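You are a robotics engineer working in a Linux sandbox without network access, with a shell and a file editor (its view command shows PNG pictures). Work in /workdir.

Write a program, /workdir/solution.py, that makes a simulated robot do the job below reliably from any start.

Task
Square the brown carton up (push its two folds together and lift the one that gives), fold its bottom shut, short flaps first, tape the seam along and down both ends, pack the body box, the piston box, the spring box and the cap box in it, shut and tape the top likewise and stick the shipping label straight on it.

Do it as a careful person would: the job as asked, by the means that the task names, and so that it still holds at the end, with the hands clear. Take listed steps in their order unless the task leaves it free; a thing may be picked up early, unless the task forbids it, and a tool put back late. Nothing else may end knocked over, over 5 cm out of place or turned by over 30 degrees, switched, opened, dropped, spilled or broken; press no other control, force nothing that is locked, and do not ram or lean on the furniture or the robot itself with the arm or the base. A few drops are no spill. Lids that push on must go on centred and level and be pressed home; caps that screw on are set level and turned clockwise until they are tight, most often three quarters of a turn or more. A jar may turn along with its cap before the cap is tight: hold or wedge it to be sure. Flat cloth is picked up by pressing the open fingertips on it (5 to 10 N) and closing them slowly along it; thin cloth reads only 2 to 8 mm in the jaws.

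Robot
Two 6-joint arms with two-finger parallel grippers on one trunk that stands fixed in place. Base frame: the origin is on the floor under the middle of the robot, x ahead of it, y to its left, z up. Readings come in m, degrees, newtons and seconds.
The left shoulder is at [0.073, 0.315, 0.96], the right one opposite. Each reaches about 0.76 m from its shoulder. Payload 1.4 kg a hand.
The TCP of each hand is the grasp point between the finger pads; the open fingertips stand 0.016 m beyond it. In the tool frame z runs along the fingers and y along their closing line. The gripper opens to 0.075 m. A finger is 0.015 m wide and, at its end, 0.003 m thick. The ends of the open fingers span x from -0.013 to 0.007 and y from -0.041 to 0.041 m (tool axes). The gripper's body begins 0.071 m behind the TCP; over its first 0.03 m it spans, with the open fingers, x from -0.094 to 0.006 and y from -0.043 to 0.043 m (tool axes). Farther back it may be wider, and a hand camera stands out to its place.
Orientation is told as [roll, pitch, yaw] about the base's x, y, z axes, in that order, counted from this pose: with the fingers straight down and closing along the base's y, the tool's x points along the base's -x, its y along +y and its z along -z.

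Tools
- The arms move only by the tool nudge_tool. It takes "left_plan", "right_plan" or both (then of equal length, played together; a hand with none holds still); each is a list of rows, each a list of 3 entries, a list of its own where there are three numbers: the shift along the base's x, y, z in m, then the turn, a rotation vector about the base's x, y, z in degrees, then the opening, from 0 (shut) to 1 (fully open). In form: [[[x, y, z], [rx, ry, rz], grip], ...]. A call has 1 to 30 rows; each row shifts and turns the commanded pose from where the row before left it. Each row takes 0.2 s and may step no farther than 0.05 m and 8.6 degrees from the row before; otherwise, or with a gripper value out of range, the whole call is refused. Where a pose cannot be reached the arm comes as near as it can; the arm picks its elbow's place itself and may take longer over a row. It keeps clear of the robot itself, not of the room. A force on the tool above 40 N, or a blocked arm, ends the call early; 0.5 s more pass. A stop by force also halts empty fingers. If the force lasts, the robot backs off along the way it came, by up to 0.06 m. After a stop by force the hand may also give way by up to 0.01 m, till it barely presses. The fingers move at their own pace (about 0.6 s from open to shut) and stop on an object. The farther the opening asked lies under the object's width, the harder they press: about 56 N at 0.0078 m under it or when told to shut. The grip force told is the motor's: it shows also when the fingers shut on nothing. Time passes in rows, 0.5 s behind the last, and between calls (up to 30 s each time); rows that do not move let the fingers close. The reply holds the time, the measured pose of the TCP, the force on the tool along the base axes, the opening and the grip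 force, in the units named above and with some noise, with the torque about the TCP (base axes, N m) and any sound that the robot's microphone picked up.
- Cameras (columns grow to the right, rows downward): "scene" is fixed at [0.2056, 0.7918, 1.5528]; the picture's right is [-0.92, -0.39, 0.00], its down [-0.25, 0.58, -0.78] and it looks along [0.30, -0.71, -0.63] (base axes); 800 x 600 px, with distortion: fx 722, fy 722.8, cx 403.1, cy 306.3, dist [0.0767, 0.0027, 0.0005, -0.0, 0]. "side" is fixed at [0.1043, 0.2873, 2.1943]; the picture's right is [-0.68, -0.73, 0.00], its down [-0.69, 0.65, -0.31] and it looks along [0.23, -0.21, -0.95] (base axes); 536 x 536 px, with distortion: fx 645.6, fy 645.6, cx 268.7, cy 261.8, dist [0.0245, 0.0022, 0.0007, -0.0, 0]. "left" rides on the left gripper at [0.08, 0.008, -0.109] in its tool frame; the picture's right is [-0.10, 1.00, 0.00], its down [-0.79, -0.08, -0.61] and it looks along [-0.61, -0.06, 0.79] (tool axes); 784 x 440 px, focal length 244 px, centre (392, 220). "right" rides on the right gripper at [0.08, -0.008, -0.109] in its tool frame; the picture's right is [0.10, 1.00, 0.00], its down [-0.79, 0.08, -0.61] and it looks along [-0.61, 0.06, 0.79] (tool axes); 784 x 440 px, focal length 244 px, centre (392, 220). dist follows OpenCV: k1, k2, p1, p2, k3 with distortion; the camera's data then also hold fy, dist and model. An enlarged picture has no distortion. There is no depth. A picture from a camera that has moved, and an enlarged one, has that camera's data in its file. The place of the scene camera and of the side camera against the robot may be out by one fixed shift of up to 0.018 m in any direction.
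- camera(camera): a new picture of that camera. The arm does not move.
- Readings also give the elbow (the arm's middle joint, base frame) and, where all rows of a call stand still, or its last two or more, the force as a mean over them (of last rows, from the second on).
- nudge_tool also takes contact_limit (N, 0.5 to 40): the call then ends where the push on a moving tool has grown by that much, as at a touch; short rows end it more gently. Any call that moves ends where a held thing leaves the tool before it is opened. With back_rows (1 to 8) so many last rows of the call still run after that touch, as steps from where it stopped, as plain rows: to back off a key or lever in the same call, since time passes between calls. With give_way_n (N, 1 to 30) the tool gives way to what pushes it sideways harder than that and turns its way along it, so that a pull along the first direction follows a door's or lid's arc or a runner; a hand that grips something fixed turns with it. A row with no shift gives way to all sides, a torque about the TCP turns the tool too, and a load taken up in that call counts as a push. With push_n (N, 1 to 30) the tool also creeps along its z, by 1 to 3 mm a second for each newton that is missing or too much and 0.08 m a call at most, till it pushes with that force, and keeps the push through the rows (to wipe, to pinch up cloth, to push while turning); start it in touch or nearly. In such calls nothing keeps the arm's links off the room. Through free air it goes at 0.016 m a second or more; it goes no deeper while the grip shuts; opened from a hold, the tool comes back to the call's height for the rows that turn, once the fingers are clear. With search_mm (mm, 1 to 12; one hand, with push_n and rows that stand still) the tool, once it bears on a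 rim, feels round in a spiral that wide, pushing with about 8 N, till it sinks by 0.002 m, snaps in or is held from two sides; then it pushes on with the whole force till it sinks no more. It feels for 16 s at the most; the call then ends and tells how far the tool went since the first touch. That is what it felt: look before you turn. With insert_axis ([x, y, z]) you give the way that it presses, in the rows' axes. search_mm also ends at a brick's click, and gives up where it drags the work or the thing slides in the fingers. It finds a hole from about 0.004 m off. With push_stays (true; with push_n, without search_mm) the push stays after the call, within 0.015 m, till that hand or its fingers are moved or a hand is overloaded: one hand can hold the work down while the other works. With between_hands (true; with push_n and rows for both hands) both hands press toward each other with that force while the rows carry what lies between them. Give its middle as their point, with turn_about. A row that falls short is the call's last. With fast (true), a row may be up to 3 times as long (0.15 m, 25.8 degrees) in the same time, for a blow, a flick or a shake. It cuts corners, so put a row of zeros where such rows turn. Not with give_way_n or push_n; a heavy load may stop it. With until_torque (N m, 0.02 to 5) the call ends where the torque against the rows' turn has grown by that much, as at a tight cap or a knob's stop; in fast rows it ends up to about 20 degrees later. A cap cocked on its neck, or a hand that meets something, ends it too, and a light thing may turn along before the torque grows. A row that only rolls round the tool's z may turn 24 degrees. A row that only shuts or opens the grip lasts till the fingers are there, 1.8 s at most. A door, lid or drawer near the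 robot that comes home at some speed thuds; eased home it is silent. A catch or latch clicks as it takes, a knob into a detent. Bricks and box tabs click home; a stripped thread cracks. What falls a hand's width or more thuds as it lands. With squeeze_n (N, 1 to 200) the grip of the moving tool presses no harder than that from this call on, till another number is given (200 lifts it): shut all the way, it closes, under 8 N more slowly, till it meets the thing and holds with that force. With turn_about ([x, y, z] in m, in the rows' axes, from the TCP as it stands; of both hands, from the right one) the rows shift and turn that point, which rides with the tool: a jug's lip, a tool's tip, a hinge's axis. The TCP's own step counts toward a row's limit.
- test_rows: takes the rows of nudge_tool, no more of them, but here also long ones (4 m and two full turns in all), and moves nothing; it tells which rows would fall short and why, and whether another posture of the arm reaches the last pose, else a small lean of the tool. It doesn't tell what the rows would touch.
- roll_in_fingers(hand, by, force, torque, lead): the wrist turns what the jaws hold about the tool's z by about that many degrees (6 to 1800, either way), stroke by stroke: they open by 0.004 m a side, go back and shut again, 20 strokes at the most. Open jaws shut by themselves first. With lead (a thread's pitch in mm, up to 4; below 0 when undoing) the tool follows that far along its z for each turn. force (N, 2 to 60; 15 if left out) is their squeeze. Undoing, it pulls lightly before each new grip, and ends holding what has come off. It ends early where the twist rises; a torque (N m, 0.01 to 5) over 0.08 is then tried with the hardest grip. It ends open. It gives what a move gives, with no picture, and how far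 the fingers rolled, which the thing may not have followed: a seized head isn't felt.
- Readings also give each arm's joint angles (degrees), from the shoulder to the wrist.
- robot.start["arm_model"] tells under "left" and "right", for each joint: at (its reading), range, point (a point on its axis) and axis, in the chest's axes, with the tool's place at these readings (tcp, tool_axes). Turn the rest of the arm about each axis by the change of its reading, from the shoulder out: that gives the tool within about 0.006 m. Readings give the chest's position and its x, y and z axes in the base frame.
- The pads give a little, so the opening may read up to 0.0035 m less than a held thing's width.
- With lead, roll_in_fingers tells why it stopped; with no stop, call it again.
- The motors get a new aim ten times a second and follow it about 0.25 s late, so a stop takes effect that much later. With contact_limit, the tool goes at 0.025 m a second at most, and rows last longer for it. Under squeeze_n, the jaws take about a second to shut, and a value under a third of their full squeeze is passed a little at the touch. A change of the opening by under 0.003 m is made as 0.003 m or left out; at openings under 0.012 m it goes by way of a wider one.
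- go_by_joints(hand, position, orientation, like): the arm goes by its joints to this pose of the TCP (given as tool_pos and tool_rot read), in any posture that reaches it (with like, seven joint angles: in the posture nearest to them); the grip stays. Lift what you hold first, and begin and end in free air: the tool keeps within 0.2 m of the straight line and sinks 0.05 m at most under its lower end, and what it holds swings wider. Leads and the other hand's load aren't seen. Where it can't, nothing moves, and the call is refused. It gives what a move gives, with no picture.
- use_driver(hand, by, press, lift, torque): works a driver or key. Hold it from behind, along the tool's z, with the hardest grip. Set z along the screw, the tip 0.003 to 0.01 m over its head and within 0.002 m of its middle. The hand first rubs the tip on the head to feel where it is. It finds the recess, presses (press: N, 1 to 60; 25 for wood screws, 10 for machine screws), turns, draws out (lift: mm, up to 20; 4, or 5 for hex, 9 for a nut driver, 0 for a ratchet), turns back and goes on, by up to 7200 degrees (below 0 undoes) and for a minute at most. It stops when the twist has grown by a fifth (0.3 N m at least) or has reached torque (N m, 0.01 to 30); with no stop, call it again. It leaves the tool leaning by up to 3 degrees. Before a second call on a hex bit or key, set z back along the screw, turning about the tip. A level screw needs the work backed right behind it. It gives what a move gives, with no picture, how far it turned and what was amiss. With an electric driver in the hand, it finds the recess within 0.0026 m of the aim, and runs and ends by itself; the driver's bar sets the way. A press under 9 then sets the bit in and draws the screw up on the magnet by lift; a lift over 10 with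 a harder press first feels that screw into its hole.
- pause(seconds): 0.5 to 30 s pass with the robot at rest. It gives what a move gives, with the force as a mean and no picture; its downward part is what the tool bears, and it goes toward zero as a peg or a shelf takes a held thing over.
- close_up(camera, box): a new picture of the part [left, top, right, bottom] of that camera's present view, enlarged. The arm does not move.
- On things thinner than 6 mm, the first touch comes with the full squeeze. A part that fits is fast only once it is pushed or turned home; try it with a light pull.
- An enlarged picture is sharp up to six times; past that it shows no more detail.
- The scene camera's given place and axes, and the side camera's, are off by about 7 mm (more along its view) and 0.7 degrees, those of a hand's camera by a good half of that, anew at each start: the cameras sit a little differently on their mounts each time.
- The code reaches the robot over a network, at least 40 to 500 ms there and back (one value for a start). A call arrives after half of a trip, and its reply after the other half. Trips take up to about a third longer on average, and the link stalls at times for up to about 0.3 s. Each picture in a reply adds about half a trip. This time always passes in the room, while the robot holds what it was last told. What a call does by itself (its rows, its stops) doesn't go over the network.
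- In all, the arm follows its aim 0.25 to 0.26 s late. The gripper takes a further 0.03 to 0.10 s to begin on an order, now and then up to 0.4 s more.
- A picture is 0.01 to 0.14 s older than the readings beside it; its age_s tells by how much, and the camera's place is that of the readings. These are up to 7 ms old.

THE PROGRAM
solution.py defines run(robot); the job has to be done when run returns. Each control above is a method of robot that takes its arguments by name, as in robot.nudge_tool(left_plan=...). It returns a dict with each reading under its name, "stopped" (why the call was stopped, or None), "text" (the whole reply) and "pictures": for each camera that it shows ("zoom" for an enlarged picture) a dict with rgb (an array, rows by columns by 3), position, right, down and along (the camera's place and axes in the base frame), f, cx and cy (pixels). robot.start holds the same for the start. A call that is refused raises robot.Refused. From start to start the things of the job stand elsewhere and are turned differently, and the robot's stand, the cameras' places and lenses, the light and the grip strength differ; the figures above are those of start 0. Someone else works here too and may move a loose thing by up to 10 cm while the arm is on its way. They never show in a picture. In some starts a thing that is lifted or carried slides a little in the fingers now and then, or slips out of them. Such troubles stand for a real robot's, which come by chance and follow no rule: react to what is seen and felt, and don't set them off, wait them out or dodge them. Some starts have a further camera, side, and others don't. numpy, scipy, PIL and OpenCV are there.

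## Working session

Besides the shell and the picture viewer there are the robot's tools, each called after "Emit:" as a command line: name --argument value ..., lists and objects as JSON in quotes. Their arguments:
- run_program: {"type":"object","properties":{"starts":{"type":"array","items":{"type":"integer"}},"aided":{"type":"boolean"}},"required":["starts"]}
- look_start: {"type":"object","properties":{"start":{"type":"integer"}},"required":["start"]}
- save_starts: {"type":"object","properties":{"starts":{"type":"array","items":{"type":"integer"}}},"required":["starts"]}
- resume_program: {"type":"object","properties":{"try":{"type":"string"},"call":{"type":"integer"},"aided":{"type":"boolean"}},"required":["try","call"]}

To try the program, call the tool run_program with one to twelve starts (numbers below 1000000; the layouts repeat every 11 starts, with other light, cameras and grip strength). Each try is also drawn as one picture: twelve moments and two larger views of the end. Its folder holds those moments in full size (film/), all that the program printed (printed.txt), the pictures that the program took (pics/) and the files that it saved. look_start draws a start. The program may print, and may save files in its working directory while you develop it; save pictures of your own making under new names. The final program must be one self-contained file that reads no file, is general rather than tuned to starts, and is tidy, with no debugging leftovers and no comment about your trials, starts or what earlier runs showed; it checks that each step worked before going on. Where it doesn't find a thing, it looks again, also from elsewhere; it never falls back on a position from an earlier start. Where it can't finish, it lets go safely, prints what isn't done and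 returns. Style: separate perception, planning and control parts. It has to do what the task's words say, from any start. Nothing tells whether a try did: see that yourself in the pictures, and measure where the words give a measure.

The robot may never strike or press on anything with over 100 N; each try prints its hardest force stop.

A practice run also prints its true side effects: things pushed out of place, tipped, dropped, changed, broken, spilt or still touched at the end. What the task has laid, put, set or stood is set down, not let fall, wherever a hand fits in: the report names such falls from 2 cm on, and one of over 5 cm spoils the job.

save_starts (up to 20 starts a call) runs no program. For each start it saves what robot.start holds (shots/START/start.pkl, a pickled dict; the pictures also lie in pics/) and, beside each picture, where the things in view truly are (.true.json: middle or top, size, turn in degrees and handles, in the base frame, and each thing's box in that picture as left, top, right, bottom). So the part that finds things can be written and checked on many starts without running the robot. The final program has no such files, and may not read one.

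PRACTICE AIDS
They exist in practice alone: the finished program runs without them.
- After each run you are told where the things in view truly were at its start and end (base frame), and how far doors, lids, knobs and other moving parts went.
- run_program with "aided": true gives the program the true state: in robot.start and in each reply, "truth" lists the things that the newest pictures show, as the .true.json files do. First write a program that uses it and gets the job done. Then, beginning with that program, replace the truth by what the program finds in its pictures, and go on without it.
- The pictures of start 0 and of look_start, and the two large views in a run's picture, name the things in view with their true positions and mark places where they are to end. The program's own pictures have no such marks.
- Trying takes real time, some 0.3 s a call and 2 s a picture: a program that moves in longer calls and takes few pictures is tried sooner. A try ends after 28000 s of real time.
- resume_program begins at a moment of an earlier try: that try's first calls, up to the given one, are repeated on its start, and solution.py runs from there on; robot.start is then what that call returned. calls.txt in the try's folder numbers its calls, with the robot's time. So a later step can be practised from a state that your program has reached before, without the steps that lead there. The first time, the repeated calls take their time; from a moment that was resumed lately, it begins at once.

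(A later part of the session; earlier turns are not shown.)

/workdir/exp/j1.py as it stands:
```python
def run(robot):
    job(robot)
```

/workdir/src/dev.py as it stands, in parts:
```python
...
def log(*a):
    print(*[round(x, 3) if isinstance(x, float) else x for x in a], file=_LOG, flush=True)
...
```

```bash
cd /workdir && cat > tools/t.sh <<'E'
#!/bin/bash
# t.sh run start from to : log lines between calls
awk -v a=$3 -v b=${4:-99999} '{ if ($1 ~ /^[0-9]+$/) n=$1; if (n>=a && n<=b) print }' /workdir/runs/$1_start$2/log.txt | sed 's/  */ /g; s/from prior/pr/; s/checkpoint//; s/\[ /[/g; s/-0 /0 /g; s/0\.0 0\.0/0 0/g' | cut -c1-${CUT:-170}
E
chmod +x tools/t.sh; for n in 22 23 24 26 27 29; do echo "--- $n"; grep -h "gauge" runs/068_start$n/log.txt | sed 's/.*left/left/; s/array//g; s/  */ /g' | cut -c1-220; grep -h "see.*!!\|table\|ledge\|moved\|STOP\|   ! " runs/068_start$n/log.txt | grep -v heard | sed 's/  */ /g' | cut -c1-200; done; tools/t.sh 068 23 150; tools/t.sh 068 24 143
```

```text
--- 22
left': ([ 0.42 , 0.732, 0.003, 0.935, 0.114, 1.277, -0.009, 0.003, 0.004]), 'right': ([-0.502, 0.474, -0. , 3.125, -0.382, -3.783, -0.005, 0.001, 0.002])}
 table 0.0 0.004
 ledge 0.003
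 !! STOP 318 stopped in row 1 (right hand): the arm was blocked; the commanded pose is now the measured one ['stopped in row 1 (right hand): the arm was blocked; the commanded pose is now the measured
--- 23
left': ([0.33 , 0.684, 0.376, 2.786, 1.213, 3.719, 0.015, 0.001, 0.002]), 'right': ([ 0.492, 0.636, 0.545, -1.52 , 1.73 , -0.589, -0.003, 0.001, 0.006])}
 table 0.0 -0.001
 ledge 0.003
--- 24
left': ([0.503, 0.614, 0.345, 2.874, 2.33 , 0.067, 0.008, 0.002, 0.002]), 'right': ([-0.34 , 0.813, -0.379, 0.721, -1.049, 3.317, -0.002, 0.001, 0. ])}
 table 0.002 -0.003
 ledge 0.002
 see 153 carton 0.23/0.34/0.18/0.25/0.25/0.34/0.34/0.34 (sisc) at [0.487 0.084 0.742] h-80 from prior [7. 5.] 6.1 open 5/21 ERR 16.5 -7.3 -55.6 | -4.2 26.3 1.3 !!
--- 26
left': ([-0.58 , 0.141, 0.422, 0.128, -1.144, -0.88 , -0.008, 0.006, 0.003]), 'right': ([-0.124, 0.627, -0.166, 2.159, -1.282, 0.384, 0.003, -0. , -0. ])}
 ! moved gun 0.0 0.312
 ! 101 ['right hand out of reach, approached as far as the arm can: row 21 (row 21: the arm would meet the other arm; short by 0.014 m and 4.0 degrees)']
--- 27
left': ([-0.209, 0.575, 0.257, 0.345, -0.142, 0.295, -0.002, -0.001, 0.005]), 'right': ([ 0.427, 0.315, 0.15 , -1.169, 0.611, -1.454, -0.007, -0.003, 0.004])}
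 table 0.002 0.002
 ledge 0.003
 see 446 piston box 0.00/0.00/0.00/0.01 (siscleri) at [0.532 0.043 0.765] h140 from prior [81. 43.] 29.0 tilt 90 ERR -0.7 -25.9 -26.0 | 0.0 0.0 -4.6 !!
 see 537 cap box 0.12/0.19/0.00/0.00 (siscleri) at [0.463 0.1 0.765] h-62 from prior [-4. 29.] 13.0 tilt 61 ERR 12.0 -4.7 -25.0 | 0.0 0.0 -18.1 !!
 see 585 spring box 0.31/0.33/0.36/0.35 (siscleri) at [0.441 0.169 0.765] h-50 from prior [22. 16.] 12.7 tilt 28 ERR 0.4 6.0 -41.0 | 0.0 0.0 1.1 !!
 !! STOP 614 stopped in row 16 (right hand): the arm was blocked (hand on something outside); the commanded pose is now the ['stopped in row 16 (right hand): the arm was blocked (hand on something out
--- 29
left': ([ 1.142, 0.115, 0.144, -2.116, 2.658, 2.811, -0.003, -0.001, 0.003]), 'right': ([ 0.317, 0.609, -0.077, -2.589, 2.345, -2.178, -0.007, 0.002, 0.005])}
 table 0.0 0.0
 ledge 0.003
150 feel_dow t366 L 356 -25 757 e -1 -2 4/0 0 0 F -2 2 3 w0
151 feel_dow t367 L 360 -28 757 e 1 -5 6/0 0 0 F -2 2 3 w0
152 feel_dow t369 L 360 -28 757 e 0 -5 8/0 0 0 F -2 1 6 w0
 ledge 0.003
153 pin_blan t371 L 358 -30 755 e -2 -2 -2/0 2 0 F -2 2 10 w0
 see 155 carton 0.98 (sisc) at [0.488 -0.002 0.742] h-91 pr [12. -3.] 0.8 open 2/2 ERR 0.1 -0.7 0.2 | -0 0 -0.2
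156 open_bla t375 R 458 -220 766 e -4 6 2/2 2 -1 F -2 -6 2 w75
157 lift_fol t378 R 469 -187 834 e 0 24 7/5 0 0 F 1 0 -1 w75
 see 159 carton 0.98/0.98 (sisc) at [0.493 0.026 0.742] h-91 pr [5. 28.] 0.2 open 2/2 ERR 0.4 -0.0 0.2 | -0.0 -0.1 -0.3
!! FAILED 159 the carton did not open
143 feel_dow t323 L 349 42 759 e 0 -1 2/0 0 0 F -1 0 3 w0
144 feel_dow t324 L 351 42 759 e 1 -1 4/0 0 0 F -3 1 2 w0
145 feel_dow t326 L 354 41 758 e 1 -2 6/0 0 0 F -1 1 3 w0
146 feel_dow t327 L 355 42 758 e 1 -1 7/0 0 0 F -3 1 5 w0
 ledge 0.002
147 pin_blan t330 L 354 40 756 e -1 -1 -2/-1 1 0 F -3 1 11 w0
 see 149 carton 0.98 (sisc) at [0.48 0.079 0.742] h-86 pr [14. -2.] 1.4 open 2/2 ERR -0.1 -1.1 0.2 | -0.0 -0.0 -0.1
150 open_bla t333 R 473 -140 764 e -2 7 2/2 1 0 F -2 -6 1 w75
151 lift_fol t336 R 484 -134 816 e 4 -2 -11/0 -1 1 F 2 -4 -3 w75
 see 153 carton 0.23/0.34/0.18/0.25/0.25/0.34/0.34/0.34 (sisc) at [0.487 0.084 0.742] h-80 pr [7. 5.] 6.1 open 5/21 ERR 16.5 -7.3 -55.6 | -4.2 26.3 1.3 !!
!! FAILED 153 the carton did not open
```

```bash
cd /workdir; tools/t.sh 068 23 128 150; tools/t.sh 068 24 114 143
```

```text
129 go t335 L 318 -22 813 e 0 0 -1/0 0 0 F 1 -1 0 w0 | R 453 -235 834 e 0 1 0/0 0 0 F 2 0 0 w75
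 see 133 carton 0.97 (siscleri) at [0.476 0.001 0.742] h-90 pr [0. -1.] 0.1 open 2/2 ERR -0.3 -1.8 0.3 | 0 0 -0.2
134 open_bla t340 L 319 -24 765 e 0 -1 -0/0 0 0 F -1 1 1 w0 | R 453 -236 777 e 0 2 0/0 0 0 F 1 0 0 w75
135 feel_dow t341 L 318 -24 762 e -1 -1 -1/0 0 0 F 0 0 0 w0 | R 452 -237 775 e -1 0 1/0 1 0 F -1 0 0 w75
136 feel_dow t342 L 318 -24 761 e -1 -1 -0/0 0 0 F 1 0 0 w0 | R 453 -236 772 e -1 1 -0/0 0 0 F 0 0 1 w75
137 feel_dow t344 L 318 -23 758 e -1 0 -1/0 0 0 F 0 0 1 w0 | R 452 -237 771 e -1 0 0/0 1 0 F -1 0 1 w75
138 feel_dow t345 L 318 -24 756 e -1 -1 -1/0 0 0 F 0 0 1 w0 | R 453 -237 768 e -1 1 -0/0 1 0 F 0 1 0 w75
139 feel_dow t346 L 318 -24 755 e -1 -1 -0/0 0 0 F 1 -1 2 w0 | R 453 -237 766 e 0 0 -0/0 0 0 F 1 -1 1 w75
140 feel_dow t348 L 318 -24 755 e -1 -1 2/0 0 0 F 0 0 2 w0 | R 452 -237 764 e -1 0 -0/0 1 0 F 0 0 3 w74
141 feel_dow t349 L 318 -24 755 e -1 0 4/0 0 0 F -2 0 4 w0 | R 452 -237 764 e -1 1 2/0 1 0 F 1 -1 4 w74
142 feel_dow t351 L 318 -23 754 e -1 0 5/0 0 0 F -2 1 5 w0 | R 452 -237 764 e -1 0 4/0 1 0 F -1 0 4 w74
143 feel_dow t352 R 452 -237 764 e -1 0 6/0 1 0 F 0 0 4 w74
 table 0.0 -0.001
144 open_bla t353 R 452 -237 765 e -1 0 1/0 1 0 F -1 0 0 w75
145 pin_blan t356 L 331 -23 761 e -1 0 -1/0 0 0 F 0 0 1 w0
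146 pin_blan t359 L 350 -23 761 e -1 0 -1/0 0 0 F -1 1 0 w0
147 feel_dow t361 L 352 -24 758 e 0 -1 -1/0 0 0 F -1 1 1 w0
148 feel_dow t362 L 354 -26 758 e 0 -2 1/0 0 0 F 0 1 0 w0
149 feel_dow t364 L 355 -25 758 e -1 -2 2/0 0 0 F -1 1 1 w0
150 feel_dow t366 L 356 -25 757 e -1 -2 4/0 0 0 F -2 2 3 w0
115 go t284 L 310 40 813 e -3 1 -1/0 0 0 F 1 -1 -2 w0 | R 466 -161 833 e -1 -2 -1/0 0 0 F 2 1 -1 w75
 see 119 carton 0.94 (siscleri) at [0.466 0.08 0.742] h-85 pr [1. -0.] 0.0 open 2/2 ERR 0.3 -1.8 0.3 | -0.0 -0.0 -0.2
120 open_bla t289 L 310 40 765 e -3 1 0/0 0 0 F 1 0 0 w0 | R 467 -161 777 e -1 -1 1/0 0 0 F 1 0 0 w75
121 settle t290 L 310 41 764 e -3 2 -1/0 0 0 F -1 2 1 w0
122 settle t291 L 312 41 762 e -1 2 -3/0 0 0 F -2 2 0 w0
123 settle t292 L 314 39 765 e 1 0 -0/0 0 0 F -1 1 0 w0
124 feel_dow t294 L 315 36 763 e 2 -3 0/0 0 0 F 0 1 0 w0 | R 467 -161 776 e -1 -2 1/0 0 0 F 0 0 1 w75
125 feel_dow t295 L 314 37 760 e 2 -2 -1/0 0 0 F 0 0 0 w0 | R 466 -161 774 e -2 -2 1/0 0 0 F -1 0 0 w75
126 feel_dow t296 L 315 37 758 e 2 -2 -1/0 0 0 F 0 2 0 w0 | R 466 -161 771 e -2 -2 1/0 1 0 F -1 -1 0 w75
127 feel_dow t297 L 314 38 756 e 2 -1 -1/0 0 0 F -1 1 2 w0 | R 467 -161 769 e -1 -2 1/0 0 0 F -1 0 0 w75
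128 feel_dow t299 L 314 38 756 e 1 -1 1/0 0 0 F -2 1 4 w0 | R 467 -161 769 e -1 -2 2/0 0 0 F -1 0 0 w75
129 feel_dow t300 L 314 38 756 e 1 -1 3/0 0 0 F -1 -1 5 w0 | R 468 -161 766 e 0 -2 2/0 0 0 F 0 1 0 w75
130 feel_dow t302 R 467 -160 764 e -1 -1 1/0 0 0 F 2 1 0 w75
131 feel_dow t303 R 467 -161 762 e -1 -2 2/0 0 0 F 0 -1 4 w75
132 feel_dow t305 R 467 -161 762 e -1 -2 4/0 0 0 F 0 0 4 w75
133 feel_dow t306 R 467 -161 762 e -1 -2 5/0 0 0 F -2 0 4 w75
134 feel_dow t307 R 467 -161 762 e -1 -2 7/0 0 0 F -1 0 5 w75
 table 0.002 -0.003
135 open_bla t309 R 467 -161 763 e -1 -2 2/0 0 0 F -1 0 1 w75
136 pin_blan t312 L 326 39 761 e 1 -1 -1/0 0 0 F 0 0 1 w0
137 settle t313 L 325 42 760 e 0 1 -2/0 0 0 F -1 -2 0 w0
138 settle t314 L 324 42 760 e -2 2 -2/0 0 0 F -1 0 -1 w0
139 settle t316 L 328 39 765 e 2 -1 2/0 0 0 F 0 0 -1 w0
140 pin_blan t318 L 345 41 763 e 1 -1 0/0 0 0 F -1 1 0 w0
141 feel_dow t320 L 347 41 761 e 1 -1 1/0 0 0 F 0 1 0 w0
142 feel_dow t321 L 348 41 759 e 0 -1 1/0 0 0 F -2 1 1 w0
143 feel_dow t323 L 349 42 759 e 0 -1 2/0 0 0 F -1 0 3 w0
```

```bash
cd /workdir && for n in 22 27 29 32; do echo "-- $n"; grep -A0 "plan square" runs/068_start$n/log.txt | tail -1; grep -B3 -A5 "ledge" runs/068_start$n/log.txt | sed 's/  */ /g; s/from prior/pr/' | cut -c1-110; done; grep "plan square" runs/068_start2[34]/log.txt
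```

```text
-- 22
   plan square [ -0.01   29.      6.     -0.022  38.265 -10.     42.     25.   ] 0.926
137 feel_dow t304 L 487 119 757 e 3 -2 4/-0 -0 -0 F -1 -0 2 w0
138 feel_dow t305 L 488 118 757 e 3 -2 6/-0 -1 -0 F -2 1 3 w0
139 feel_dow t306 L 492 117 757 e 5 -3 8/-0 -1 -0 F -3 1 4 w0
 ledge 0.003
140 pin_blan t309 L 489 117 754 e -3 0 -3/-0 1 -0 F -1 -0 10 w0
 see 142 carton 0.95 (sisc) at [0.608 0.06 0.742] h-112 pr [ 16. -12.] 3.3 open 2/2 ERR -0.3 -0.8 0.4 | -0.0 -
143 open_bla t311 R 493 -128 767 e -1 7 1/1 0 1 F -4 -5 2 w75
144 lift_fol t314 R 502 -119 838 e 4 5 4/1 -1 0 F -2 -2 -2 w75
 see 146 carton 0.51/0.97 (sisc) at [0.612 0.067 0.742] h-110 pr [3. 6.] 1.9 open 26/26 ERR 0.1 -1.0 0.2 | -0.
-- 27
   plan square [ -0.01   28.919   6.     -0.022  20.723 -10.     41.503  24.816] 0.919
150 feel_dow t373 L 439 162 759 e 1 0 2/0 -0 -0 F -3 1 2 w0
151 feel_dow t375 L 441 162 759 e 2 0 4/-0 -1 -0 F -2 1 4 w0
152 feel_dow t377 L 444 160 759 e 4 -1 6/-0 -1 -0 F -3 0 6 w0
 ledge 0.003
153 pin_blan t379 L 442 160 757 e -2 -0 -2/-0 1 -0 F 0 -1 10 w0
 see 155 carton 0.98 (sisc) at [0.565 0.111 0.742] h-108 pr [ 15. -10.] 3.0 open 2/2 ERR -0.3 -0.5 0.3 | 0.0 -
156 open_bla t383 R 472 -87 768 e 2 8 2/2 -0 1 F -2 -4 0 w75
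157 lift_fol t387 R 477 -79 835 e 6 4 1/1 -2 0 F -2 -4 -1 w75
 see 159 carton 0.47/0.98 (sisc) at [0.568 0.118 0.742] h-106 pr [3. 7.] 2.1 open 26/25 ERR 0.3 -0.8 0.3 | -0.
-- 29
   plan square [  0.024  28.862  -4.615  -0.022  -5.93   -4.838  18.132 -30.   ] 1.104
150 feel_dow t306 L 364 -2 758 e -3 -1 4/0 0 -0 F -3 2 4 w0
151 feel_dow t307 L 366 -2 758 e -3 -1 6/0 0 -0 F -3 2 4 w0
152 feel_dow t309 L 369 -3 758 e -2 -2 8/0 0 -0 F -3 1 6 w0
 ledge 0.003
153 pin_blan t311 L 367 -3 756 e -2 -0 -2/-0 1 -0 F -2 1 11 w0
 see 155 carton 0.97 (sisc) at [0.499 0.015 0.742] h-93 pr [12. -4.] 0.5 open 2/2 ERR -0.2 -0.7 0.2 | -0.0 0.0
156 open_bla t313 R 460 -203 767 e -6 5 2/2 2 -0 F -3 -5 3 w75
157 lift_fol t316 R 472 -191 827 e -1 2 -1/1 0 0 F 2 -4 -2 w75
 see 159 carton 0.53/0.95 (sisc) at [0.499 0.021 0.742] h-91 pr [1. 6.] 1.9 open 25/25 ERR -0.0 -0.2 0.2 | 0.1
-- 32
   plan square [ -0.01   29.      6.     -0.027  26.102 -10.     42.     25.   ] 0.829
149 feel_dow t362 L 425 224 760 e -2 2 0/1 0 -0 F -2 0 2 w0
150 feel_dow t364 L 428 223 759 e -0 1 2/0 -0 -0 F -2 0 4 w0
151 feel_dow t366 L 432 222 759 e 2 0 4/0 -1 0 F -2 0 5 w0
 ledge 0.003
152 pin_blan t368 L 429 221 758 e -3 -1 -2/0 1 -0 F 0 0 9 w0
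 see 154 carton 0.97 (sisc) at [0.554 0.18 0.742] h-105 pr [11. -6.] 2.7 open 2/2 ERR -0.8 -1.2 0.3 | -0.0 -0.
155 open_bla t372 R 468 -21 770 e 5 8 4/2 -1 1 F -1 -5 -0 w75
156 lift_fol t375 R 472 -13 837 e 7 4 3/1 -2 0 F -1 -4 -2 w75
 see 158 carton 0.50/0.97 (sisc) at [0.555 0.186 0.742] h-103 pr [1. 6.] 1.4 open 26/25 ERR -0.6 -1.2 0.2 | 0.
runs/068_start23/log.txt:   plan square [  0.025  28.938  -1.44   -0.022  -3.638  -4.014  16.586 -30.   ] 1.04
runs/068_start24/log.txt:   plan square [  0.025  28.951  -5.864  -0.022  -1.903  -3.906  25.847 -30.   ] 0.96
```

```bash
cd /workdir && wc -l src/*.py exp/m1.py exp/j1.py && wc -c src/*.py && free -m && ls runs | tail -15
```

```text
   216 src/control.py
   132 src/dev.py
   216 src/geom.py
    10 src/keys.py
   115 src/model.py
   778 src/plan.py
   179 src/sight.py
   188 src/space.py
   634 src/steps.py
   256 src/vision.py
    70 src/world_dev.py
    45 exp/m1.py
     2 exp/j1.py
  2841 total
 11562 src/control.py
  9219 src/dev.py
  7733 src/geom.py
  7622 src/keys.py
  5773 src/model.py
 41633 src/plan.py
 10446 src/sight.py
  8636 src/space.py
 32020 src/steps.py
 13753 src/vision.py
  4371 src/world_dev.py
152768 total
               total        used        free      shared  buff/cache   available
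Mem:            3984         333        3558          13         319        3650
Swap:              0           0           0
067_start6
067_start7
067_start8
067_start9
068_start22
068_start23
068_start24
068_start25
068_start26
068_start27
068_start28
068_start29
068_start30
068_start31
068_start32
```

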